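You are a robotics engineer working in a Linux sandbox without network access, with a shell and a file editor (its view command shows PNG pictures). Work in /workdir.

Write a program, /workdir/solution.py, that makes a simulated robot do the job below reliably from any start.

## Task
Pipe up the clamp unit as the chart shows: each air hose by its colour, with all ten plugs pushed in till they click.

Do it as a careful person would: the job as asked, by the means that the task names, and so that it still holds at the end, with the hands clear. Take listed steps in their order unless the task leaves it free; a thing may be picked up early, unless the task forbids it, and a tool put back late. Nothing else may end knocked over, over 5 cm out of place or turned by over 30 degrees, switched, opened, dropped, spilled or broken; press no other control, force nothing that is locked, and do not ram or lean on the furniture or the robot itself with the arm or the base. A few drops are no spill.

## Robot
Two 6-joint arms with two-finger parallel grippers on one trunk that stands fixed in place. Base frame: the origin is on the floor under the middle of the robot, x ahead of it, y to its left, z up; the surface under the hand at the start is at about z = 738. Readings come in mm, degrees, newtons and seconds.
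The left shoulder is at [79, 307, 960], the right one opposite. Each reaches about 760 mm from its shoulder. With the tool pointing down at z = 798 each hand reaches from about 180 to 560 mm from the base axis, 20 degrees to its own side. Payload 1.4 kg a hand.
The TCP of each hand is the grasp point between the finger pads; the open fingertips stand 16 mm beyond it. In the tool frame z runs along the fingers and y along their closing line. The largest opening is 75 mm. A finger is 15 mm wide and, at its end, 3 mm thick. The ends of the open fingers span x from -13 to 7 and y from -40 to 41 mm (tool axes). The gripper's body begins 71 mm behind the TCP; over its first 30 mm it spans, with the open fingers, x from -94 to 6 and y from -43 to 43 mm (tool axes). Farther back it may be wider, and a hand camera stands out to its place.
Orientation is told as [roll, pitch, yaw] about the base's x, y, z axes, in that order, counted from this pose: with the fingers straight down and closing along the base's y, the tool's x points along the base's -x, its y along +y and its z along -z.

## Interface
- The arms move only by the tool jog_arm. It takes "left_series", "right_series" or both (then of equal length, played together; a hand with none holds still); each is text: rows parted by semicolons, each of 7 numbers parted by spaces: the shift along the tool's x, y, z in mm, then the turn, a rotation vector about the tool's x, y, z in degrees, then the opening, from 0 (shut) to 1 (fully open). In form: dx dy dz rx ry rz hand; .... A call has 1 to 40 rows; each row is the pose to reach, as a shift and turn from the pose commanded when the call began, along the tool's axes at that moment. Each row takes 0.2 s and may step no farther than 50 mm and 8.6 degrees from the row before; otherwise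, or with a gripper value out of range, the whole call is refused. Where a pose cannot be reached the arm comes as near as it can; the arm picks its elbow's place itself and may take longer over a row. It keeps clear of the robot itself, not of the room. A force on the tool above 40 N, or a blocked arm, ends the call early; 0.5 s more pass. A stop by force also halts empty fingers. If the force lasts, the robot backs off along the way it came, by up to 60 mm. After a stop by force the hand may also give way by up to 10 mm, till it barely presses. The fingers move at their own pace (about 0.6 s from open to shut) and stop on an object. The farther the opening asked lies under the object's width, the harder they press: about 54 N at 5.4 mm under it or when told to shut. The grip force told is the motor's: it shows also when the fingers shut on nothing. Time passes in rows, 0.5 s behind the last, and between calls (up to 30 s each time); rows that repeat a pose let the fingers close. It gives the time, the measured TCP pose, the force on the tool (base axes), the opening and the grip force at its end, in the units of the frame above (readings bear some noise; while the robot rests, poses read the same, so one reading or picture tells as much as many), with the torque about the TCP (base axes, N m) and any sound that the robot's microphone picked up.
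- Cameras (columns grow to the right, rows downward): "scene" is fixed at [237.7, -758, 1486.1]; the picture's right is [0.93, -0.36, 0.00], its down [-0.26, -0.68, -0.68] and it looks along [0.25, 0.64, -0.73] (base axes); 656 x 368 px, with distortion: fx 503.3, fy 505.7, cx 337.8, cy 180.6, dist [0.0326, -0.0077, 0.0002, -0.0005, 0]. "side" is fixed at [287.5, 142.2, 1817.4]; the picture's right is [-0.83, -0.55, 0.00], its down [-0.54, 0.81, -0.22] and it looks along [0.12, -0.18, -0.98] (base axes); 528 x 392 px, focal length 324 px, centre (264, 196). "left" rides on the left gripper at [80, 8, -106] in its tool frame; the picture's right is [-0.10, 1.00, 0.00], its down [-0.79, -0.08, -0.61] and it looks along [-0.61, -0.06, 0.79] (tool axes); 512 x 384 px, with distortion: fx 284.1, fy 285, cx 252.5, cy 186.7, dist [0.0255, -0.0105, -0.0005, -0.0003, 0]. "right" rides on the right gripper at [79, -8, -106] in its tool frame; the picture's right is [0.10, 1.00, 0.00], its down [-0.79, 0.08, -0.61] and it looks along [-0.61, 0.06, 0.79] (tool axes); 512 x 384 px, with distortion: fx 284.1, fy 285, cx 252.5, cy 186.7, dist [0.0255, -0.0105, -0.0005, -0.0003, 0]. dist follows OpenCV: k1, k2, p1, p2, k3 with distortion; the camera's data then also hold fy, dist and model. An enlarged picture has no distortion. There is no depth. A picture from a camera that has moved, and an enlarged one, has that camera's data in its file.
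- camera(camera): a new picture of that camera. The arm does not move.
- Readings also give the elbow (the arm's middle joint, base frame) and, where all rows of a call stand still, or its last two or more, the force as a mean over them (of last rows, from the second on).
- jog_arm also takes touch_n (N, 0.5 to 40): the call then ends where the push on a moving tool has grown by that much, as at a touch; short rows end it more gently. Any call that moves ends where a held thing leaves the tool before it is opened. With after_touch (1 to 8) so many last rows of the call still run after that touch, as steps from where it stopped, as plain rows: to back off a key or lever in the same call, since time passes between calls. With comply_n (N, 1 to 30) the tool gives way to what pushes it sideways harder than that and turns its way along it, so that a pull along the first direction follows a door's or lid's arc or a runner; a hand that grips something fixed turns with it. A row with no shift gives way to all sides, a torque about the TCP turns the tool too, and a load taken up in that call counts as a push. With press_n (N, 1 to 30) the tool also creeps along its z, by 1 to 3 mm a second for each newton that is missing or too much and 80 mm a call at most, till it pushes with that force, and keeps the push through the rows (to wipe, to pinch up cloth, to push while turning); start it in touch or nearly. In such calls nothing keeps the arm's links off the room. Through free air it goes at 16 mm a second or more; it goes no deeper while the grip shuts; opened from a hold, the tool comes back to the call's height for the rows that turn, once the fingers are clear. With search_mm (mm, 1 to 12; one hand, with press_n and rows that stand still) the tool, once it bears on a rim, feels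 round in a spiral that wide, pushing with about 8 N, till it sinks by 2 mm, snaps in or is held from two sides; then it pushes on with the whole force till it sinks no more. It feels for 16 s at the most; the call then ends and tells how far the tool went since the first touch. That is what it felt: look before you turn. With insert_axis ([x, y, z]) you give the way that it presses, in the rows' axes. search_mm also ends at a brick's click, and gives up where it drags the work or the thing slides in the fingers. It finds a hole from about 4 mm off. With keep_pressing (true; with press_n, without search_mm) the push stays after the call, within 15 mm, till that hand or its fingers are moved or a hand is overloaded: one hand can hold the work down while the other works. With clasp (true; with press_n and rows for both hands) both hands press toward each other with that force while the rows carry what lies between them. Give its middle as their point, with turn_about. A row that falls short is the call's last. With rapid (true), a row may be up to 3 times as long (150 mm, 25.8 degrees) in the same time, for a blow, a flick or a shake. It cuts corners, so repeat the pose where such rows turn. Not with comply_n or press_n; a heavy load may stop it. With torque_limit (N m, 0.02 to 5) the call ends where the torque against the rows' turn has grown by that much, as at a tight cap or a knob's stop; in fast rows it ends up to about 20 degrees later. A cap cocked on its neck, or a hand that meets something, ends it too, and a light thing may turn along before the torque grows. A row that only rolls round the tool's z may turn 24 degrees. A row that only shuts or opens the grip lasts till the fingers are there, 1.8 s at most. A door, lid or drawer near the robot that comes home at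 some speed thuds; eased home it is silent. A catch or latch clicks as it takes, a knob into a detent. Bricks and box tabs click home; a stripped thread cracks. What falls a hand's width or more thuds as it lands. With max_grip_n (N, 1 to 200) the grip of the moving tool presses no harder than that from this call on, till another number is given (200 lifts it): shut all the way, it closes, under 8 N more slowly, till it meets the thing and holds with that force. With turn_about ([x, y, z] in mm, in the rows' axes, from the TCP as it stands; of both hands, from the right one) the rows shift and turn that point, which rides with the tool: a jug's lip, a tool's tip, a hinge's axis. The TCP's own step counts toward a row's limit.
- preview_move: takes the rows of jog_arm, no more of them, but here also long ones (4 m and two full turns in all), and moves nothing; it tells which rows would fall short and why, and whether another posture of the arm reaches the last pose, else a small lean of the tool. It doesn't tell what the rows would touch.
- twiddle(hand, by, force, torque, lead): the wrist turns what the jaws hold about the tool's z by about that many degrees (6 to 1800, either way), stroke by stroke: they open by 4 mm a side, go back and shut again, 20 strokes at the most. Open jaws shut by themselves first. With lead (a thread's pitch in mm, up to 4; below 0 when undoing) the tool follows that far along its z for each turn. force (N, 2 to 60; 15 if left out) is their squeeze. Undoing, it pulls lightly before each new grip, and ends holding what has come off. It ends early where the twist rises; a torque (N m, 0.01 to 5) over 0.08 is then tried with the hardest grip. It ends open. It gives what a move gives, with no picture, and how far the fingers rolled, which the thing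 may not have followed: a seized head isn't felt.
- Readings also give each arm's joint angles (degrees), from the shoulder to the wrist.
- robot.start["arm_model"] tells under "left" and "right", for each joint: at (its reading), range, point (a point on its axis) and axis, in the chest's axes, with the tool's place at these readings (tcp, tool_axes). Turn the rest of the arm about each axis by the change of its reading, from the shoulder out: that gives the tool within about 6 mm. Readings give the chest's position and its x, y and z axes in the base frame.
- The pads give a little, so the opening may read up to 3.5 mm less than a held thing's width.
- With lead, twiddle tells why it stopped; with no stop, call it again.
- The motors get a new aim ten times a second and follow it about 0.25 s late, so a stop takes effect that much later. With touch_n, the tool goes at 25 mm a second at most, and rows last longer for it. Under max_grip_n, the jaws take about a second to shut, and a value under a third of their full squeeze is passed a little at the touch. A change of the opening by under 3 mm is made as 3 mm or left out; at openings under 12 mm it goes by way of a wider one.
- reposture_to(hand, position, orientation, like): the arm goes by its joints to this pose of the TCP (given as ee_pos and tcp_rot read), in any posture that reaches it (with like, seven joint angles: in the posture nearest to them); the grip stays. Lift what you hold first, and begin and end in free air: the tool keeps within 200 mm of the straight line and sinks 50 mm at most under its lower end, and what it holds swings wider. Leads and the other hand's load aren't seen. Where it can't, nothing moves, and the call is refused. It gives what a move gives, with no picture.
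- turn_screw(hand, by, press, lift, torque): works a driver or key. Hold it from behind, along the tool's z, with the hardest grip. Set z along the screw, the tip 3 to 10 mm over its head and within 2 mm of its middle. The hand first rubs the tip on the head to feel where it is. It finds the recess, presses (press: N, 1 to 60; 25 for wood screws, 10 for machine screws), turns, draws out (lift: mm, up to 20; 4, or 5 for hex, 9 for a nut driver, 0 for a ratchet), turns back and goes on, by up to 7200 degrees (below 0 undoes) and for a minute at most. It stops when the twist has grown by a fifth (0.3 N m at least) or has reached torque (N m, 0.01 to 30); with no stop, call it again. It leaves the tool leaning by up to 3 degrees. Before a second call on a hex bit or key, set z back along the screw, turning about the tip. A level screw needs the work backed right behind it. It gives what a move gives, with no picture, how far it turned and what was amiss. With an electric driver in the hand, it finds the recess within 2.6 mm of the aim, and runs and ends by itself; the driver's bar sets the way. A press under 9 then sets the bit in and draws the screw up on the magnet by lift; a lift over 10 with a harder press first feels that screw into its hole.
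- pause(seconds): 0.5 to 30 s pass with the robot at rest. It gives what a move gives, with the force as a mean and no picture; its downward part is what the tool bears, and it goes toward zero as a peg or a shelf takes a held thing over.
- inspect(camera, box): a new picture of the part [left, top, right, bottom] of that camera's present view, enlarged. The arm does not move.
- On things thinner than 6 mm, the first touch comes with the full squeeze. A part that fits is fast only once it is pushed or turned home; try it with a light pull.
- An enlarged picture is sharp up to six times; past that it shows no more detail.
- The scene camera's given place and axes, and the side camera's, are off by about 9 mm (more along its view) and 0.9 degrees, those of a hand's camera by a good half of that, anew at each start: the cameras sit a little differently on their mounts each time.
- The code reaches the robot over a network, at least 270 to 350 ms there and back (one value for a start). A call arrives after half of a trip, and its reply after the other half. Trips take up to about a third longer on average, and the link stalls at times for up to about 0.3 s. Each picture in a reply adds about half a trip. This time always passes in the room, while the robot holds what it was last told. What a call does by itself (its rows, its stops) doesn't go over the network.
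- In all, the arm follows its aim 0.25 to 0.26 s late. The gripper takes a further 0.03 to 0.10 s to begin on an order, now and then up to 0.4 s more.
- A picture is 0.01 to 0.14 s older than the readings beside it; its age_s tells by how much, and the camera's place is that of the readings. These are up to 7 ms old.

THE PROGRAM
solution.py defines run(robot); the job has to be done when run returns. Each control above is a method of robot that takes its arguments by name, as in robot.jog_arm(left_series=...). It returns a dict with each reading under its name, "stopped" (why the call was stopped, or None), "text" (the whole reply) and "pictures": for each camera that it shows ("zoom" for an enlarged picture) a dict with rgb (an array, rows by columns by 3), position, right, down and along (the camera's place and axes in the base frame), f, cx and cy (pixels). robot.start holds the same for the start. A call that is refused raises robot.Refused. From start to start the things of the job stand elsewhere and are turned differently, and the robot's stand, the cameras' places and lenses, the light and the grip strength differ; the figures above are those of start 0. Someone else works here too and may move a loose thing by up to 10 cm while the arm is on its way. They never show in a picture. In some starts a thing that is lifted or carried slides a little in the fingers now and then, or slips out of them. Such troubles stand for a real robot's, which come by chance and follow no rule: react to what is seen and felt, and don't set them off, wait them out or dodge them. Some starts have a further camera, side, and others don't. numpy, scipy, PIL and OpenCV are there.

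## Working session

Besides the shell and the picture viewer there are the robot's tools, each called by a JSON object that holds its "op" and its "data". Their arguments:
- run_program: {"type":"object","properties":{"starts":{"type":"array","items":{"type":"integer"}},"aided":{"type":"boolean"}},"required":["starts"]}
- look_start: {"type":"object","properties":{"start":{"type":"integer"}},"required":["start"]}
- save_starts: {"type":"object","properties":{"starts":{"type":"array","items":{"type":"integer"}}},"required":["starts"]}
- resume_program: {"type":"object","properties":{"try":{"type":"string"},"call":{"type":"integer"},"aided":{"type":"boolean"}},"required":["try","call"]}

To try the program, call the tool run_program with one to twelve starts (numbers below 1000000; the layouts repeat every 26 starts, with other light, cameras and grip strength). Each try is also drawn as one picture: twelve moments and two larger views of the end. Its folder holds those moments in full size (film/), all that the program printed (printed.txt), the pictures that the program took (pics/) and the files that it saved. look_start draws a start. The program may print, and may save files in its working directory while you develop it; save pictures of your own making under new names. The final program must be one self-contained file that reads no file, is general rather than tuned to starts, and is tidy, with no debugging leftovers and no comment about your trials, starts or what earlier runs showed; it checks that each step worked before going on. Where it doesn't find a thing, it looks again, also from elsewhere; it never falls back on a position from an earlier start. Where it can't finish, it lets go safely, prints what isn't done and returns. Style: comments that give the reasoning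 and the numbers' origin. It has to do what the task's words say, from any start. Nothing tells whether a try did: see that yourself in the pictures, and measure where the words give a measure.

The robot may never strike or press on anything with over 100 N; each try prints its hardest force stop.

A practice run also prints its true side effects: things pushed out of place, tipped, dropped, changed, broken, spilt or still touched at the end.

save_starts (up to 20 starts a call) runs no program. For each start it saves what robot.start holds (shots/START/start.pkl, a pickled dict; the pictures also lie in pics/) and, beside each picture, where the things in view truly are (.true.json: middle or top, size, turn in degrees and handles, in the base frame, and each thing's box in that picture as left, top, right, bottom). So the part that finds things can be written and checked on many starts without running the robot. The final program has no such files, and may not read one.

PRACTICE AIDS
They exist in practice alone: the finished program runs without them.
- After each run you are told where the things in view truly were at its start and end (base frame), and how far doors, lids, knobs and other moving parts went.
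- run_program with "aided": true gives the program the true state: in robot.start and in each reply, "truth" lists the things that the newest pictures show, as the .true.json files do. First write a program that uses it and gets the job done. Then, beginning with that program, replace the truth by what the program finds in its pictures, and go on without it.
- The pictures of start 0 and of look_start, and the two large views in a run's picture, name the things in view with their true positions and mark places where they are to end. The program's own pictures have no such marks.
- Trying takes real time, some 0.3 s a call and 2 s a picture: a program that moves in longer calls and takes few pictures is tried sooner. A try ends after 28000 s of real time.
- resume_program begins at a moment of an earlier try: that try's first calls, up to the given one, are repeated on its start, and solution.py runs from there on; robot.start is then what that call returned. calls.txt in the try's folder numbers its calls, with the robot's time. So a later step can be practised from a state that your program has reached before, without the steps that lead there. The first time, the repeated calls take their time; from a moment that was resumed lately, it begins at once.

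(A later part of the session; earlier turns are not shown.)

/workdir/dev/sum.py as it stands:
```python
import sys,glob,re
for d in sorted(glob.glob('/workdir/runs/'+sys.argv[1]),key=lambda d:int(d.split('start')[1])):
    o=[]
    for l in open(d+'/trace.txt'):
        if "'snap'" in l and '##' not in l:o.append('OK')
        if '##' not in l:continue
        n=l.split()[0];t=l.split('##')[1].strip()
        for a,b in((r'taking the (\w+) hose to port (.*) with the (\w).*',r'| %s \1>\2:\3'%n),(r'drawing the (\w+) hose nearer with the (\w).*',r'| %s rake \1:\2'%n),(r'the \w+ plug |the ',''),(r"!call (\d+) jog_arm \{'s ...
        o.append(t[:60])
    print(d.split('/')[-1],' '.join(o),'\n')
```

{"op": "run_program", "data": {"starts": [8,102,111,112,200,201,302,308,320,321,322,323]}}

```text
start 8: the program ran to its end; ended at 1720 s after 902 calls; force stops 0; side effects: ah black hose b is still touched; ah green hose b is still touched; ah green hose is still touched; picture: runs/037_start8/film.png
truly, at the start (base frame, mm): black air hose middle [358.0, -309.0, 746.0]; black hose plug middle [392.0, -147.0, 749.0], turned -21.0 degrees; black hose plug middle [325.0, -472.0, 749.0], turned -25.0 degrees; blue air hose middle [432.0, -82.0, 746.0]; blue hose plug middle [453.0, 83.0, 749.0], turned -16.0 degrees; blue hose plug middle [411.0, -246.0, 749.0], turned -17.0 degrees; red air hose middle [429.0, -279.0, 746.0]; red hose plug middle [452.0, -115.0, 749.0], turned -18.0 degrees; red hose plug middle [405.0, -443.0, 749.0], turned -19.0 degrees; yellow air hose middle [500.0, -139.0, 746.0]; yellow hose plug middle [528.0, 25.0, 749.0], turned -16.0 degrees; yellow hose plug middle [471.0, -302.0, 749.0], turned -19.0 degrees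; green air hose middle [466.0, -209.0, 746.0]; green hose plug middle [491.0, -45.0, 749.0], turned -18.0 degrees; green hose plug middle [441.0, -373.0, 749.0], turned -22.0 degrees; bronze element middle [408.0, 311.0, 762.0], turned -101.0 degrees
truly, at the end (base frame, mm): black air hose middle [293.0, -102.0, 846.0]; black hose plug middle [385.0, -14.0, 758.0], turned -172.0 degrees; black hose plug middle [227.0, -181.0, 805.0], turned -93.0 degrees; blue air hose middle [284.0, -23.0, 871.0]; blue hose plug middle [340.0, 39.0, 787.0], turned -146.0 degrees; blue hose plug middle [239.0, -87.0, 786.0], turned -50.0 degrees; red air hose middle [272.0, -87.0, 875.0]; red hose plug middle [321.0, -59.0, 786.0], turned 152.0 degrees; red hose plug middle [230.0, -132.0, 786.0], turned -68.0 degrees; yellow air hose middle [501.0, -139.0, 746.0]; yellow hose plug middle [530.0, 24.0, 749.0], turned -9.0 degrees; yellow hose plug middle [471.0, -302.0, 749.0], turned -10.0 degrees; green air hose middle [161.0, -223.0, 855.0]; green hose plug middle [203.0, -267.0, 786.0], turned -150.0 degrees; green hose plug middle [105.0, -302.0, 866.0], turned -179.0 degrees; bronze element middle [408.0, 311.0, 762.0], turned -101.0 degrees
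^^^^^^^^^^^^^^^^^^^^^^^^^^^^^^^^^^^^^
KeyboardInterrupt: time is up
seated 4 sim 1720 cpu 188 real 3305 pics 460

start 102: the program ran to its end; ended at 1370 s after 701 calls; force stops 0; side effects: none; picture: runs/037_start102/film.png
truly, at the start (base frame, mm): black air hose middle [550.0, -469.0, 785.0]; black hose plug middle [615.0, -572.0, 860.0], turned -44.0 degrees; black hose plug middle [405.0, -416.0, 761.0], turned -143.0 degrees; blue air hose middle [546.0, -315.0, 758.0]; blue hose plug middle [605.0, -159.0, 757.0], turned -109.0 degrees; blue hose plug middle [493.0, -471.0, 759.0], turned -111.0 degrees; red air hose middle [389.0, -512.0, 753.0]; red hose plug middle [529.0, -423.0, 757.0], turned 32.0 degrees; red hose plug middle [249.0, -602.0, 757.0], turned -47.0 degrees; yellow air hose middle [539.0, -467.0, 754.0]; yellow hose plug middle [659.0, -353.0, 757.0], turned -52.0 degrees; yellow hose plug middle [418.0, -582.0, 757.0], turned -54.0 degrees; green air hose middle [453.0, -592.0, 754.0]; green hose plug middle [576.0, -481.0, 757.0], turned -57.0 degrees; green hose plug middle [330.0, -704.0, 757.0], turned -61.0 degrees
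truly, at the end (base frame, mm): black air hose middle [362.0, -352.0, 885.0]; black hose plug middle [396.0, -369.0, 794.0], turned 40.0 degrees; black hose plug middle [311.0, -330.0, 795.0], turned -130.0 degrees; blue air hose middle [456.0, -249.0, 879.0]; blue hose plug middle [533.0, -223.0, 794.0], turned 149.0 degrees; blue hose plug middle [377.0, -267.0, 794.0], turned 113.0 degrees; red air hose middle [401.0, -301.0, 884.0]; red hose plug middle [460.0, -292.0, 794.0], turned 167.0 degrees; red hose plug middle [344.0, -299.0, 794.0], turned 116.0 degrees; yellow air hose middle [271.0, -423.0, 884.0]; yellow hose plug middle [278.0, -362.0, 794.0], turned -100.0 degrees; yellow hose plug middle [265.0, -478.0, 794.0], turned -72.0 degrees; green air hose middle [217.0, -479.0, 877.0]; green hose plug middle [192.0, -547.0, 794.0], turned 96.0 degrees; green hose plug middle [244.0, -394.0, 795.0], turned 99.0 degrees
seated 10 sim 1354 cpu 193 real 2321 pics 371

start 111: the program ran to its end; ended at 1538 s after 876 calls; force stops 1, the hardest at 40 N; side effects: none; picture: runs/037_start111/film.png
truly, at the start (base frame, mm): black air hose middle [458.0, -380.0, 766.0]; black hose plug middle [481.0, -216.0, 769.0], turned -65.0 degrees; black hose plug middle [406.0, -535.0, 754.0], turned -114.0 degrees; blue air hose middle [587.0, -303.0, 751.0]; blue hose plug middle [685.0, -170.0, 753.0], turned -32.0 degrees; blue hose plug middle [526.0, -453.0, 760.0], turned 63.0 degrees; red air hose middle [518.0, -363.0, 762.0]; red hose plug middle [447.0, -229.0, 779.0], turned 40.0 degrees; red hose plug middle [484.0, -508.0, 755.0], turned 148.0 degrees; yellow air hose middle [590.0, -410.0, 750.0]; yellow hose plug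 middle [691.0, -279.0, 753.0], turned -30.0 degrees; yellow hose plug middle [482.0, -537.0, 753.0], turned -35.0 degrees; green air hose middle [569.0, -480.0, 750.0]; green hose plug middle [685.0, -362.0, 753.0], turned -44.0 degrees; green hose plug middle [453.0, -599.0, 753.0], turned -35.0 degrees
truly, at the end (base frame, mm): black air hose middle [460.0, -256.0, 882.0]; black hose plug middle [502.0, -270.0, 791.0], turned 102.0 degrees; black hose plug middle [413.0, -240.0, 791.0], turned -172.0 degrees; blue air hose middle [549.0, -137.0, 875.0]; blue hose plug middle [623.0, -110.0, 791.0], turned 42.0 degrees; blue hose plug middle [473.0, -169.0, 791.0], turned 131.0 degrees; red air hose middle [506.0, -196.0, 880.0]; red hose plug middle [443.0, -205.0, 791.0], turned -31.0 degrees; red hose plug middle [558.0, -186.0, 791.0], turned -60.0 degrees; yellow air hose middle [383.0, -343.0, 878.0]; yellow hose plug middle [382.0, -391.0, 791.0], turned 152.0 degrees; yellow hose plug middle [383.0, -274.0, 791.0], turned 40.0 degrees; green air hose middle [342.0, -392.0, 874.0]; green hose plug middle [317.0, -467.0, 791.0], turned 59.0 degrees; green hose plug middle [353.0, -310.0, 790.0], turned 120.0 degrees
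seated 10 sim 1524 cpu 305 real 2777 pics 515

start 112: the program ran to its end; ended at 1979 s after 1033 calls; force stops 0; side effects: none; picture: runs/037_start112/film.png
truly, at the start (base frame, mm): black air hose middle [358.0, -309.0, 735.0]; black hose plug middle [392.0, -147.0, 738.0], turned -21.0 degrees; black hose plug middle [325.0, -472.0, 738.0], turned -25.0 degrees; blue air hose middle [432.0, -82.0, 735.0]; blue hose plug middle [453.0, 83.0, 738.0], turned -16.0 degrees; blue hose plug middle [411.0, -246.0, 738.0], turned -17.0 degrees; red air hose middle [428.0, -279.0, 735.0]; red hose plug middle [452.0, -115.0, 738.0], turned -18.0 degrees; red hose plug middle [405.0, -443.0, 738.0], turned -19.0 degrees; yellow air hose middle [500.0, -139.0, 735.0]; yellow hose plug middle [528.0, 24.0, 738.0], turned -16.0 degrees; yellow hose plug middle [471.0, -303.0, 738.0], turned -19.0 degrees; green air hose middle [466.0, -209.0, 735.0]; green hose plug middle [491.0, -45.0, 738.0], turned -18.0 degrees; green hose plug middle [440.0, -373.0, 738.0], turned -22.0 degrees; hose chart middle [653.0, -279.0, 863.0], turned -98.0 degrees
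truly, at the end (base frame, mm): black air hose middle [340.0, -303.0, 735.0]; black hose plug middle [358.0, -138.0, 738.0], turned -7.0 degrees; black hose plug middle [324.0, -468.0, 738.0], turned -4.0 degrees; blue air hose middle [294.0, -33.0, 858.0]; blue hose plug middle [239.0, -86.0, 775.0], turned -132.0 degrees; blue hose plug middle [340.0, 39.0, 775.0], turned 56.0 degrees; red air hose middle [273.0, -88.0, 864.0]; red hose plug middle [320.0, -59.0, 775.0], turned 118.0 degrees; red hose plug middle [230.0, -132.0, 776.0], turned -75.0 degrees; yellow air hose middle [302.0, -258.0, 833.0]; yellow hose plug middle [212.0, -222.0, 775.0], turned -168.0 degrees; yellow hose plug middle [415.0, -265.0, 748.0], turned 99.0 degrees; green air hose middle [300.0, -272.0, 835.0]; green hose plug middle [413.0, -283.0, 750.0], turned 167.0 degrees; green hose plug middle [203.0, -267.0, 776.0], turned 159.0 degrees; bronze element middle [408.0, 311.0, 751.0], turned -101.0 degrees
^^^^^^^^^^^^^^^^^^^^^^^^^^^^^^^^^^^^^
KeyboardInterrupt: time is up
seated 5 sim 1953 cpu 320 real 3301 pics 589

start 200: the program ran to its end; ended at 1251 s after 608 calls; force stops 0; side effects: none; picture: runs/037_start200/film.png
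truly, at the start (base frame, mm): black air hose middle [498.0, -435.0, 748.0]; black hose plug middle [583.0, -292.0, 751.0], turned -22.0 degrees; black hose plug middle [402.0, -570.0, 751.0], turned -33.0 degrees; blue air hose middle [583.0, -351.0, 748.0]; blue hose plug middle [671.0, -211.0, 751.0], turned -34.0 degrees; blue hose plug middle [493.0, -491.0, 751.0], turned -31.0 degrees; red air hose middle [563.0, -424.0, 748.0]; red hose plug middle [667.0, -294.0, 751.0], turned -49.0 degrees; red hose plug middle [459.0, -553.0, 751.0], turned -50.0 degrees; yellow air hose middle [631.0, -419.0, 748.0]; yellow hose plug middle [739.0, -293.0, 751.0], turned -47.0 degrees; yellow hose plug middle [523.0, -545.0, 751.0], turned -50.0 degrees; green air hose middle [701.0, -385.0, 748.0]; green hose plug middle [794.0, -247.0, 751.0], turned -44.0 degrees; green hose plug middle [608.0, -522.0, 751.0], turned -47.0 degrees
truly, at the end (base frame, mm): black air hose middle [448.0, -303.0, 880.0]; black hose plug middle [492.0, -311.0, 789.0], turned 170.0 degrees; black hose plug middle [401.0, -288.0, 789.0], turned 129.0 degrees; blue air hose middle [532.0, -179.0, 872.0]; blue hose plug middle [600.0, -142.0, 789.0], turned 174.0 degrees; blue hose plug middle [455.0, -213.0, 789.0], turned 131.0 degrees; red air hose middle [485.0, -242.0, 877.0]; red hose plug middle [428.0, -251.0, 789.0], turned 138.0 degrees; red hose plug middle [541.0, -223.0, 789.0], turned 118.0 degrees; yellow air hose middle [383.0, -393.0, 877.0]; yellow hose plug middle [383.0, -441.0, 789.0], turned 93.0 degrees; yellow hose plug middle [374.0, -325.0, 790.0], turned 101.0 degrees; green air hose middle [340.0, -445.0, 873.0]; green hose plug middle [324.0, -522.0,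 789.0], turned 52.0 degrees; green hose plug middle [347.0, -362.0, 789.0], turned 122.0 degrees
seated 10 sim 1236 cpu 173 real 2117 pics 311

start 201: the program ran to its end; ended at 1373 s after 728 calls; force stops 0; side effects: none; picture: runs/037_start201/film.png
truly, at the start (base frame, mm): black air hose middle [510.0, -379.0, 749.0]; black hose plug middle [611.0, -248.0, 752.0], turned -47.0 degrees; black hose plug middle [408.0, -510.0, 752.0], turned -51.0 degrees; blue air hose middle [563.0, -343.0, 749.0]; blue hose plug middle [663.0, -210.0, 752.0], turned -46.0 degrees; blue hose plug middle [463.0, -475.0, 752.0], turned -47.0 degrees; red air hose middle [526.0, -453.0, 749.0]; red hose plug middle [643.0, -335.0, 752.0], turned -54.0 degrees; red hose plug middle [408.0, -570.0, 752.0], turned -54.0 degrees; yellow air hose middle [651.0, -371.0, 749.0]; yellow hose plug middle [763.0, -250.0, 752.0], turned -35.0 degrees; yellow hose plug middle [534.0, -490.0, 752.0], turned -43.0 degrees; green air hose middle [586.0, -499.0, 752.0]; green hose plug middle [699.0, -377.0, 752.0], turned 139.0 degrees; green hose plug middle [471.0, -620.0, 752.0], turned -48.0 degrees
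truly, at the end (base frame, mm): black air hose middle [450.0, -271.0, 880.0]; black hose plug middle [495.0, -280.0, 789.0], turned 168.0 degrees; black hose plug middle [404.0, -256.0, 789.0], turned 131.0 degrees; blue air hose middle [535.0, -148.0, 874.0]; blue hose plug middle [603.0, -112.0, 789.0], turned 175.0 degrees; blue hose plug middle [459.0, -182.0, 789.0], turned 132.0 degrees; red air hose middle [490.0, -210.0, 879.0]; red hose plug middle [545.0, -192.0, 789.0], turned -179.0 degrees; red hose plug middle [431.0, -219.0, 789.0], turned 145.0 degrees; yellow air hose middle [387.0, -350.0, 879.0]; yellow hose plug middle [384.0, -409.0, 789.0], turned 68.0 degrees; yellow hose plug middle [377.0, -293.0, 789.0], turned 126.0 degrees; green air hose middle [344.0, -415.0, 872.0]; green hose plug middle [325.0, -490.0, 789.0], turned 2.0 degrees; green hose plug middle [349.0, -331.0, 789.0], turned -175.0 degrees
seated 10 sim 1359 cpu 201 real 2385 pics 388

start 302: the program ran to its end; ended at 1143 s after 580 calls; force stops 0; side effects: none; picture: runs/037_start302/film.png
truly, at the start (base frame, mm): black air hose middle [463.0, 455.0, 751.0]; black hose plug middle [321.0, 541.0, 754.0], turned 69.0 degrees; black hose plug middle [605.0, 369.0, 754.0], turned 72.0 degrees; blue air hose middle [397.0, 523.0, 751.0]; blue hose plug middle [257.0, 613.0, 754.0], turned 58.0 degrees; blue hose plug middle [542.0, 444.0, 754.0], turned 71.0 degrees; red air hose middle [483.0, 510.0, 751.0]; red hose plug middle [349.0, 608.0, 754.0], turned 43.0 degrees; red hose plug middle [616.0, 411.0, 754.0], turned 43.0 degrees; yellow air hose middle [366.0, 656.0, 752.0]; yellow hose plug middle [207.0, 703.0, 754.0], turned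 -108.0 degrees; yellow hose plug middle [528.0, 622.0, 756.0], turned 79.0 degrees; green air hose middle [552.0, 568.0, 754.0]; green hose plug middle [421.0, 670.0, 754.0], turned 47.0 degrees; green hose plug middle [685.0, 469.0, 754.0], turned -124.0 degrees; bronze element middle [-58.0, 686.0, 767.0], turned -32.0 degrees
truly, at the end (base frame, mm): black air hose middle [344.0, 387.0, 883.0]; black hose plug middle [332.0, 339.0, 792.0], turned 72.0 degrees; black hose plug middle [349.0, 431.0, 791.0], turned 73.0 degrees; blue air hose middle [217.0, 461.0, 875.0]; blue hose plug middle [254.0, 387.0, 791.0], turned 80.0 degrees; blue hose plug middle [173.0, 527.0, 791.0], turned 124.0 degrees; red air hose middle [280.0, 421.0, 881.0]; red hose plug middle [293.0, 363.0, 793.0], turned 76.0 degrees; red hose plug middle [257.0, 474.0, 791.0], turned 118.0 degrees; yellow air hose middle [434.0, 326.0, 881.0]; yellow hose plug middle [371.0, 314.0, 791.0], turned 2.0 degrees; yellow hose plug middle [487.0, 331.0, 791.0], turned 77.0 degrees; green air hose middle [493.0, 291.0, 875.0]; green hose plug middle [411.0, 290.0, 791.0], turned 99.0 degrees; green hose plug middle [572.0, 279.0, 791.0], turned -26.0 degrees
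seated 10 sim 1126 cpu 137 real 1885 pics 293

start 308: the program ran to its end; ended at 1199 s after 610 calls; force stops 0; side effects: none; picture: runs/037_start308/film.png
truly, at the start (base frame, mm): black air hose middle [449.0, -434.0, 748.0]; black hose plug middle [585.0, -338.0, 751.0], turned -64.0 degrees; black hose plug middle [313.0, -529.0, 751.0], turned -68.0 degrees; blue air hose middle [614.0, -359.0, 748.0]; blue hose plug middle [760.0, -281.0, 751.0], turned -71.0 degrees; blue hose plug middle [467.0, -437.0, 751.0], turned -72.0 degrees; red air hose middle [495.0, -500.0, 748.0]; red hose plug middle [629.0, -401.0, 751.0], turned -45.0 degrees; red hose plug middle [362.0, -599.0, 751.0], turned -40.0 degrees; yellow air hose middle [609.0, -449.0, 752.0]; yellow hose plug middle [757.0, -376.0, 751.0], turned -61.0 degrees; yellow hose plug middle [449.0, -494.0, 751.0], turned 104.0 degrees; green air hose middle [527.0, -542.0, 748.0]; green hose plug middle [669.0, -456.0, 751.0], turned -68.0 degrees; green hose plug middle [385.0, -627.0, 751.0], turned -72.0 degrees; hose chart middle [644.0, -628.0, 876.0], turned -145.0 degrees
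truly, at the end (base frame, mm): black air hose middle [478.0, -271.0, 879.0]; black hose plug middle [518.0, -293.0, 788.0], turned 161.0 degrees; black hose plug middle [442.0, -237.0, 788.0], turned 110.0 degrees; blue air hose middle [602.0, -184.0, 872.0]; blue hose plug middle [682.0, -177.0, 788.0], turned 114.0 degrees; blue hose plug middle [520.0, -188.0, 788.0], turned 144.0 degrees; red air hose middle [538.0, -228.0, 877.0]; red hose plug middle [481.0, -212.0, 788.0], turned -66.0 degrees; red hose plug middle [597.0, -230.0, 788.0], turned -68.0 degrees; yellow air hose middle [386.0, -323.0, 877.0]; yellow hose plug middle [367.0, -372.0, 789.0], turned 136.0 degrees; yellow hose plug middle [403.0, -261.0, 788.0], turned 56.0 degrees; green air hose middle [327.0, -359.0, 872.0]; green hose plug middle [282.0, -424.0, 788.0], turned 48.0 degrees; green hose plug middle [364.0, -285.0, 788.0], turned 123.0 degrees
seated 10 sim 1184 cpu 167 real 2025 pics 320

start 320: the program ran to its end; ended at 2098 s after 1071 calls; force stops 0; side effects: none; picture: runs/037_start320/film.png
truly, at the start (base frame, mm): black air hose middle [358.0, -309.0, 741.0]; black hose plug middle [392.0, -147.0, 745.0], turned -21.0 degrees; black hose plug middle [325.0, -472.0, 745.0], turned -25.0 degrees; blue air hose middle [432.0, -82.0, 741.0]; blue hose plug middle [453.0, 83.0, 745.0], turned -16.0 degrees; blue hose plug middle [411.0, -246.0, 745.0], turned -17.0 degrees; red air hose middle [429.0, -279.0, 741.0]; red hose plug middle [452.0, -115.0, 745.0], turned -18.0 degrees; red hose plug middle [405.0, -443.0, 745.0], turned -19.0 degrees; yellow air hose middle [500.0, -139.0, 741.0]; yellow hose plug middle [528.0, 25.0,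 745.0], turned -16.0 degrees; yellow hose plug middle [471.0, -302.0, 745.0], turned -19.0 degrees; green air hose middle [466.0, -209.0, 741.0]; green hose plug middle [491.0, -45.0, 745.0], turned -18.0 degrees; green hose plug middle [441.0, -373.0, 745.0], turned -22.0 degrees; bronze element middle [408.0, 311.0, 758.0], turned -101.0 degrees
truly, at the end (base frame, mm): black air hose middle [267.0, -160.0, 874.0]; black hose plug middle [313.0, -159.0, 782.0], turned -164.0 degrees; black hose plug middle [221.0, -177.0, 783.0], turned -83.0 degrees; blue air hose middle [295.0, -33.0, 865.0]; blue hose plug middle [239.0, -86.0, 782.0], turned -113.0 degrees; blue hose plug middle [340.0, 39.0, 783.0], turned 68.0 degrees; red air hose middle [272.0, -88.0, 871.0]; red hose plug middle [321.0, -59.0, 782.0], turned 151.0 degrees; red hose plug middle [229.0, -132.0, 783.0], turned -76.0 degrees; yellow air hose middle [380.0, -95.0, 744.0]; yellow hose plug middle [441.0, 59.0, 745.0], turned 156.0 degrees; yellow hose plug middle [336.0, -255.0, 745.0], turned -15.0 degrees; green air hose middle [234.0, -364.0, 817.0]; green hose plug middle [272.0, -504.0, 749.0], turned -174.0 degrees; green hose plug middle [203.0, -267.0, 782.0], turned 39.0 degrees; bronze element middle [408.0, 311.0, 758.0], turned -101.0 degrees
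^^^^^^^^^^^^^^^^^^^^^^^^^^^^^^^^^^^^^
KeyboardInterrupt: time is up
seated 6 sim 2098 cpu 320 real 3305 pics 599

start 321: the program ran to its end; ended at 1236 s after 657 calls; force stops 0; side effects: none; picture: runs/037_start321/film.png
truly, at the start (base frame, mm): black air hose middle [516.0, -123.0, 740.0]; black hose plug middle [549.0, 40.0, 743.0], turned -21.0 degrees; black hose plug middle [483.0, -285.0, 743.0], turned -25.0 degrees; blue air hose middle [574.0, -22.0, 740.0]; blue hose plug middle [607.0, 141.0, 743.0], turned -20.0 degrees; blue hose plug middle [541.0, -185.0, 743.0], turned -21.0 degrees; red air hose middle [575.0, -143.0, 740.0]; red hose plug middle [609.0, 20.0, 743.0], turned -22.0 degrees; red hose plug middle [541.0, -305.0, 743.0], turned -23.0 degrees; yellow air hose middle [639.0, -23.0, 740.0]; yellow hose plug middle [674.0, 139.0, 743.0], turned -18.0 degrees; yellow hose plug middle [605.0, -185.0, 743.0], turned -21.0 degrees; green air hose middle [647.0, -86.0, 740.0]; green hose plug middle [686.0, 76.0, 743.0], turned -23.0 degrees; green hose plug middle [607.0, -247.0, 743.0], turned -27.0 degrees; bronze element middle [534.0, 426.0, 757.0], turned -100.0 degrees
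truly, at the end (base frame, mm): black air hose middle [405.0, -59.0, 871.0]; black hose plug middle [447.0, -46.0, 781.0], turned -154.0 degrees; black hose plug middle [355.0, -65.0, 781.0], turned 147.0 degrees; blue air hose middle [422.0, 90.0, 866.0]; blue hose plug middle [372.0, 26.0, 781.0], turned 29.0 degrees; blue hose plug middle [470.0, 153.0, 781.0], turned 15.0 degrees; red air hose middle [411.0, 14.0, 870.0]; red hose plug middle [453.0, 54.0, 781.0], turned -171.0 degrees; red hose plug middle [363.0, -20.0, 781.0], turned 159.0 degrees; yellow air hose middle [381.0, -164.0, 870.0]; yellow hose plug middle [406.0, -211.0, 781.0], turned -149.0 degrees; yellow hose plug middle [347.0, -110.0, 781.0], turned 139.0 degrees; green air hose middle [367.0, -232.0, 866.0]; green hose plug middle [388.0, -309.0, 782.0], turned 116.0 degrees; green hose plug middle [339.0, -156.0, 781.0], turned 142.0 degrees
seated 10 sim 1222 cpu 160 real 2138 pics 338

start 322: the program ran to its end; ended at 1905 s after 985 calls; force stops 0; side effects: none; picture: runs/037_start322/film.png
truly, at the start (base frame, mm): black air hose middle [434.0, -201.0, 738.0]; black hose plug middle [479.0, -42.0, 741.0], turned -23.0 degrees; black hose plug middle [389.0, -361.0, 741.0], turned 149.0 degrees; blue air hose middle [471.0, -274.0, 738.0]; blue hose plug middle [481.0, -108.0, 741.0], turned -5.0 degrees; blue hose plug middle [463.0, -440.0, 741.0], turned -3.0 degrees; red air hose middle [478.0, -199.0, 743.0]; red hose plug middle [535.0, -45.0, 741.0], turned -18.0 degrees; red hose plug middle [390.0, -337.0, 756.0], turned 95.0 degrees; yellow air hose middle [542.0, -158.0, 738.0]; yellow hose plug middle [573.0, 5.0, 741.0], turned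 -17.0 degrees; yellow hose plug middle [511.0, -321.0, 741.0], turned -20.0 degrees; green air hose middle [547.0, -315.0, 738.0]; green hose plug middle [582.0, -153.0, 741.0], turned -22.0 degrees; green hose plug middle [512.0, -478.0, 741.0], turned -25.0 degrees; bronze element middle [502.0, 338.0, 754.0], turned -105.0 degrees
truly, at the end (base frame, mm): black air hose middle [331.0, -123.0, 869.0]; black hose plug middle [378.0, -126.0, 778.0], turned 166.0 degrees; black hose plug middle [285.0, -138.0, 779.0], turned -94.0 degrees; blue air hose middle [370.0, 4.0, 862.0]; blue hose plug middle [309.0, -49.0, 780.0], turned -89.0 degrees; blue hose plug middle [417.0, 70.0, 778.0], turned 122.0 degrees; red air hose middle [342.0, -54.0, 867.0]; red hose plug middle [392.0, -26.0, 778.0], turned 177.0 degrees; red hose plug middle [297.0, -94.0, 778.0], turned -87.0 degrees; yellow air hose middle [310.0, -215.0, 861.0]; yellow hose plug middle [324.0, -287.0, 778.0], turned 94.0 degrees; yellow hose plug middle [273.0, -182.0, 779.0], turned -97.0 degrees; green air hose middle [296.0, -299.0, 858.0]; green hose plug middle [299.0, -384.0, 778.0], turned 80.0 degrees; green hose plug middle [262.0, -227.0, 779.0], turned -101.0 degrees; bronze element middle [502.0, 338.0, 754.0], turned -105.0 degrees
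seated 10 sim 1892 cpu 291 real 3121 pics 546

start 323: the program ran to its end; ended at 1881 s after 1017 calls; force stops 0; side effects: none; picture: runs/037_start323/film.png
truly, at the start (base frame, mm): black air hose middle [517.0, -222.0, 740.0]; black hose plug middle [529.0, -56.0, 743.0], turned -14.0 degrees; black hose plug middle [504.0, -387.0, 743.0], turned -18.0 degrees; blue air hose middle [564.0, -75.0, 740.0]; blue hose plug middle [593.0, 89.0, 743.0], turned 5.0 degrees; blue hose plug middle [536.0, -239.0, 743.0], turned 4.0 degrees; red air hose middle [563.0, -320.0, 740.0]; red hose plug middle [576.0, -154.0, 743.0], turned 0.0 degrees; red hose plug middle [549.0, -485.0, 743.0], turned -13.0 degrees; yellow air hose middle [613.0, -42.0, 747.0]; yellow hose plug middle [647.0, 119.0, 743.0], turned -113.0 degrees; yellow hose plug middle [555.0, -197.0, 748.0], turned -114.0 degrees; green air hose middle [621.0, -169.0, 740.0]; green hose plug middle [602.0, -4.0, 743.0], turned 30.0 degrees; green hose plug middle [638.0, -334.0, 743.0], turned 9.0 degrees; bronze element middle [508.0, 348.0, 756.0], turned -96.0 degrees
truly, at the end (base frame, mm): black air hose middle [491.0, -221.0, 739.0]; black hose plug middle [530.0, -60.0, 743.0], turned -15.0 degrees; black hose plug middle [468.0, -385.0, 743.0], turned -2.0 degrees; blue air hose middle [564.0, -75.0, 740.0]; blue hose plug middle [592.0, 88.0, 743.0], turned -9.0 degrees; blue hose plug middle [535.0, -239.0, 743.0], turned -9.0 degrees; red air hose middle [607.0, -335.0, 740.0]; red hose plug middle [585.0, -171.0, 743.0], turned 12.0 degrees; red hose plug middle [607.0, -500.0, 743.0], turned -4.0 degrees; yellow air hose middle [378.0, -278.0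, 816.0]; yellow hose plug middle [483.0, -298.0, 747.0], turned 110.0 degrees; yellow hose plug middle [359.0, -200.0, 780.0], turned 34.0 degrees; green air hose middle [635.0, -168.0, 740.0]; green hose plug middle [602.0, -7.0, 743.0], turned 7.0 degrees; green hose plug middle [696.0, -322.0, 743.0], turned 28.0 degrees
seated 1 sim 1881 cpu 292 real 2906 pics 626
```

```bash
cd /workdir; ls; ls runs | tail -30; ls v | head -50; cp -r src v/src037 2>/dev/null || cp -r src dev/v/src037; wc -l src/*
```

```text
build.py
dev
mont.py
pics
runs
shots
solution.py
src
start0
v
032_start24
032_start4
032_start7
032_start8
033_start21
034_start21
035_start102
035_start12
035_start2
035_start200
035_start201
035_start204
035_start205
035_start209
035_start21
035_start211
035_start4
035_start8
037_start102
037_start111
037_start112
037_start200
037_start201
037_start302
037_start308
037_start320
037_start321
037_start322
037_start323
037_start8
b.png
c.png
s1.txt
s2.txt
src030
src031
src032
src034
src035
   100 src/a_head.py
    69 src/b_kin.py
   183 src/c_view.py
   321 src/d_plug.py
   225 src/e_arm.py
   294 src/f_world.py
   322 src/g_plan.py
   778 src/h_job.py
  2292 total
```

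```bash
cd /workdir/dev; python3 sum.py '037_*' | sed 's/shifting \([a-z]*\) hose with \(.\)[a-z]* arm/| shift \1:\2/g; s/no plug is found within reach/NOPLUG/g'
```

```text
037_start8 | 64 blue>1:l fingers do not get round blue plug | 100 blue>1:r OK | 156 blue>CA:l OK | 214 red>2:r OK | shift red:l | 304 red>CB:r OK | 358 rake green:r | 371 green>4:l fingers do not get round green plug | 405 green>4:l fingers do not get round green plug | 439 green>4:l fingers do not get round green plug | 473 green>4:l !call 533 jog_arm {'left hand out of reach, approached as fa did not click in port 4 did not click in port 4 OK !call 607 jog_arm {'left hand out of reach, approached as fa beginning green hose afresh | 688 black>P:r something keeps from port P did not find port P TIME UP 

037_start102 | shift blue:r | 97 blue>1:r OK | 157 blue>CA:r OK | 205 red>2:r OK | 257 red>CB:r OK | 303 yellow>3:r OK | 376 yellow>FA:r OK | 460 green>4:r OK | 528 green>FB:r OK | 578 black>P:r cannot be set in as it is held | 598 black>P:r OK | 650 black>OUT:r OK all ten plugs have clicked in 

037_start111 | shift yellow:r thud@79 | 105 red>2:r OK | 159 red>CB:r OK | 216 blue>1:r OK | 281 blue>CA:r STOP290(force on tool passed i) something keeps from port CA OK | shift yellow:r | 403 yellow>3:r OK | shift yellow:r fingers do not get round yellow plug beginning yellow hose afresh | 565 yellow>3:r pop@578 OK | 622 yellow>FA:r OK | 668 black>P:r OK | 721 black>OUT:r OK | 763 green>4:r OK | 822 green>FB:r OK all ten plugs have clicked in 

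037_start112 | 69 rake green:r | 86 green>4:l cannot be set in as it is held | 118 rake green:l | 135 blue>1:r fingers do not get round blue plug | 171 blue>1:l OK | 225 blue>CA:l fingers do not get round blue plug | shift blue:r | 286 blue>CA:l OK | 330 red>2:r OK | shift red:l | 420 red>CB:r OK | 465 rake green:r | 478 rake green:r | shift green:l | 521 green>4:l !call 553 jog_arm {'left hand out of reach, approached as fa did not click in port 4 !call 571 jog_arm {'left hand out of reach, approached as fa did not click in port 4 !call 595 jog_arm {'left hand out of reach, approached as fa did not click in port 4 does not go into port 4 | 626 green>4:l cannot be set in as it is held | 652 green>4:l fingers do not get round green plug | shift green:r | 714 green>4:l !call 748 jog_arm {'left hand out of reach, approached as fa did not click in port 4 !call 780 jog_arm {'left hand out of reach, approached as fa did not click in port 4 OK !call 815 jog_arm {'left hand out of reach, approached as fa | shift green:r beginning green hose afresh | 869 yellow>3:l OK | shift yellow:r | shift yellow:r | shift yellow:l not done: black into OUT, black into P, yellow into FA, gree TIME UP 

037_start200 | 70 yellow>3:r OK | 129 yellow>FA:r OK | 176 blue>1:r thud@192 OK | 233 blue>CA:r OK | 279 red>2:r OK | 331 red>CB:r OK | 375 black>P:r OK | 425 black>OUT:r OK | shift green:r | 503 green>4:r OK | 557 green>FB:r OK all ten plugs have clicked in 

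037_start201 | 63 blue>1:r OK | 129 blue>CA:r OK | 201 red>2:r OK | 259 red>CB:r OK | 335 black>P:r OK | 391 black>OUT:r OK | shift yellow:r | 482 yellow>3:r OK | 551 yellow>FA:r OK | 599 green>4:r OK | 685 green>FB:r OK all ten plugs have clicked in 

037_start302 | 50 black>P:l OK | 104 black>OUT:l OK | 153 red>2:l OK | 215 red>CB:l OK | 261 blue>1:l !call 301 jog_arm {'left hand out of reach, approached as fa | 319 blue>CA:l OK | 366 green>4:l OK | 430 green>FB:l OK | 480 yellow>3:l OK | 530 yellow>FA:l OK all ten plugs have clicked in 

037_start308 | 64 black>P:r OK | 118 black>OUT:r OK | 168 blue>1:r OK | 220 blue>CA:r OK | shift yellow:r | 297 yellow>3:r OK | 355 yellow>FA:r OK | 405 red>2:r OK | 457 red>CB:r OK | 502 green>4:r OK | 551 green>FB:r OK all ten plugs have clicked in 

037_start320 | shift green:r | 102 green>4:l cannot be set in as it is held | 132 green>4:l !call 170 jog_arm {'left hand out of reach, approached as fa did not click in port 4 OK | shift green:r beginning green hose afresh | 262 green>4:l pop@282 !call 308 jog_arm {'left hand out of reach, approached as fa did not click in port 4 OK !call 333 jog_arm {'left hand out of reach, approached as fa | shift green:r beginning green hose afresh | 399 green>4:l cannot be taken as it lies | 420 blue>1:l OK | shift blue:r | 508 blue>CA:l OK | 557 red>2:r OK | shift red:l | 656 red>CB:r OK | 703 black>P:r !call 745 jog_arm {'right hand out of reach, approached as f did not click in port P OK | 788 black>OUT:l OK | 836 rake yellow:r | 851 rake yellow:r | shift yellow:l | shift yellow:l | 936 rake yellow:l | shift yellow:r | shift yellow:r | shift yellow:r | 1044 rake yellow:r | 1055 rake yellow:l | 1067 rake yellow:r TIME UP 

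037_start321 | 67 green>4:r OK | 124 green>FB:r OK | 176 blue>1:l OK | 229 blue>CA:l OK | 275 red>2:r OK | 332 red>CB:r something keeps from port CB something keeps from port CB OK | shift yellow:r | 443 yellow>3:r OK | 502 yellow>FA:l OK | 553 black>P:r OK | 598 black>OUT:r OK all ten plugs have clicked in 

037_start322 | 64 red>2:r OK | shift red:l | 147 red>CB:l OK | 196 black>P:r OK | 260 black>OUT:r OK | 308 yellow>3:r OK | shift yellow:r STOP366(arm was blocked; comma) right arm was stopped on its way | shift yellow:l | shift yellow:l is not seen where it was beginning yellow hose afresh | 436 yellow>3:r pop@449 OK | 495 yellow>FA:r fingers do not get round yellow plug | shift yellow:l | 553 yellow>FA:r OK | 601 green>4:r OK | 670 green>FB:r fingers do not get round green plug beginning green hose afresh | 705 green>4:r pop@716 OK | 770 green>FB:r OK | shift blue:r | 853 blue>1:l OK | 937 blue>CA:l OK all ten plugs have clicked in 

037_start323 | shift yellow:r | 106 yellow>3:r OK beginning yellow hose afresh | 195 yellow>3:r pop@206 OK | shift yellow:r cannot be taken as it lies | shift yellow:r cannot be taken as it lies beginning yellow hose afresh | 297 yellow>3:r pop@308 OK beginning yellow hose afresh | 366 yellow>3:r pop@377 OK | shift yellow:r fingers do not get round yellow plug | shift yellow:r beginning yellow hose afresh | 501 yellow>3:r pop@514 OK | shift yellow:r thud@576 beginning yellow hose afresh | 682 yellow>3:r pop@692 OK beginning yellow hose afresh | 757 yellow>3:r pop@768 OK | shift yellow:r | shift yellow:r | shift yellow:r beginning yellow hose afresh | 920 yellow>3:r pop@931 OK | shift yellow:l cannot be taken as it lies | shift yellow:r not done: black into OUT, black into P, red into CB, red int 
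```

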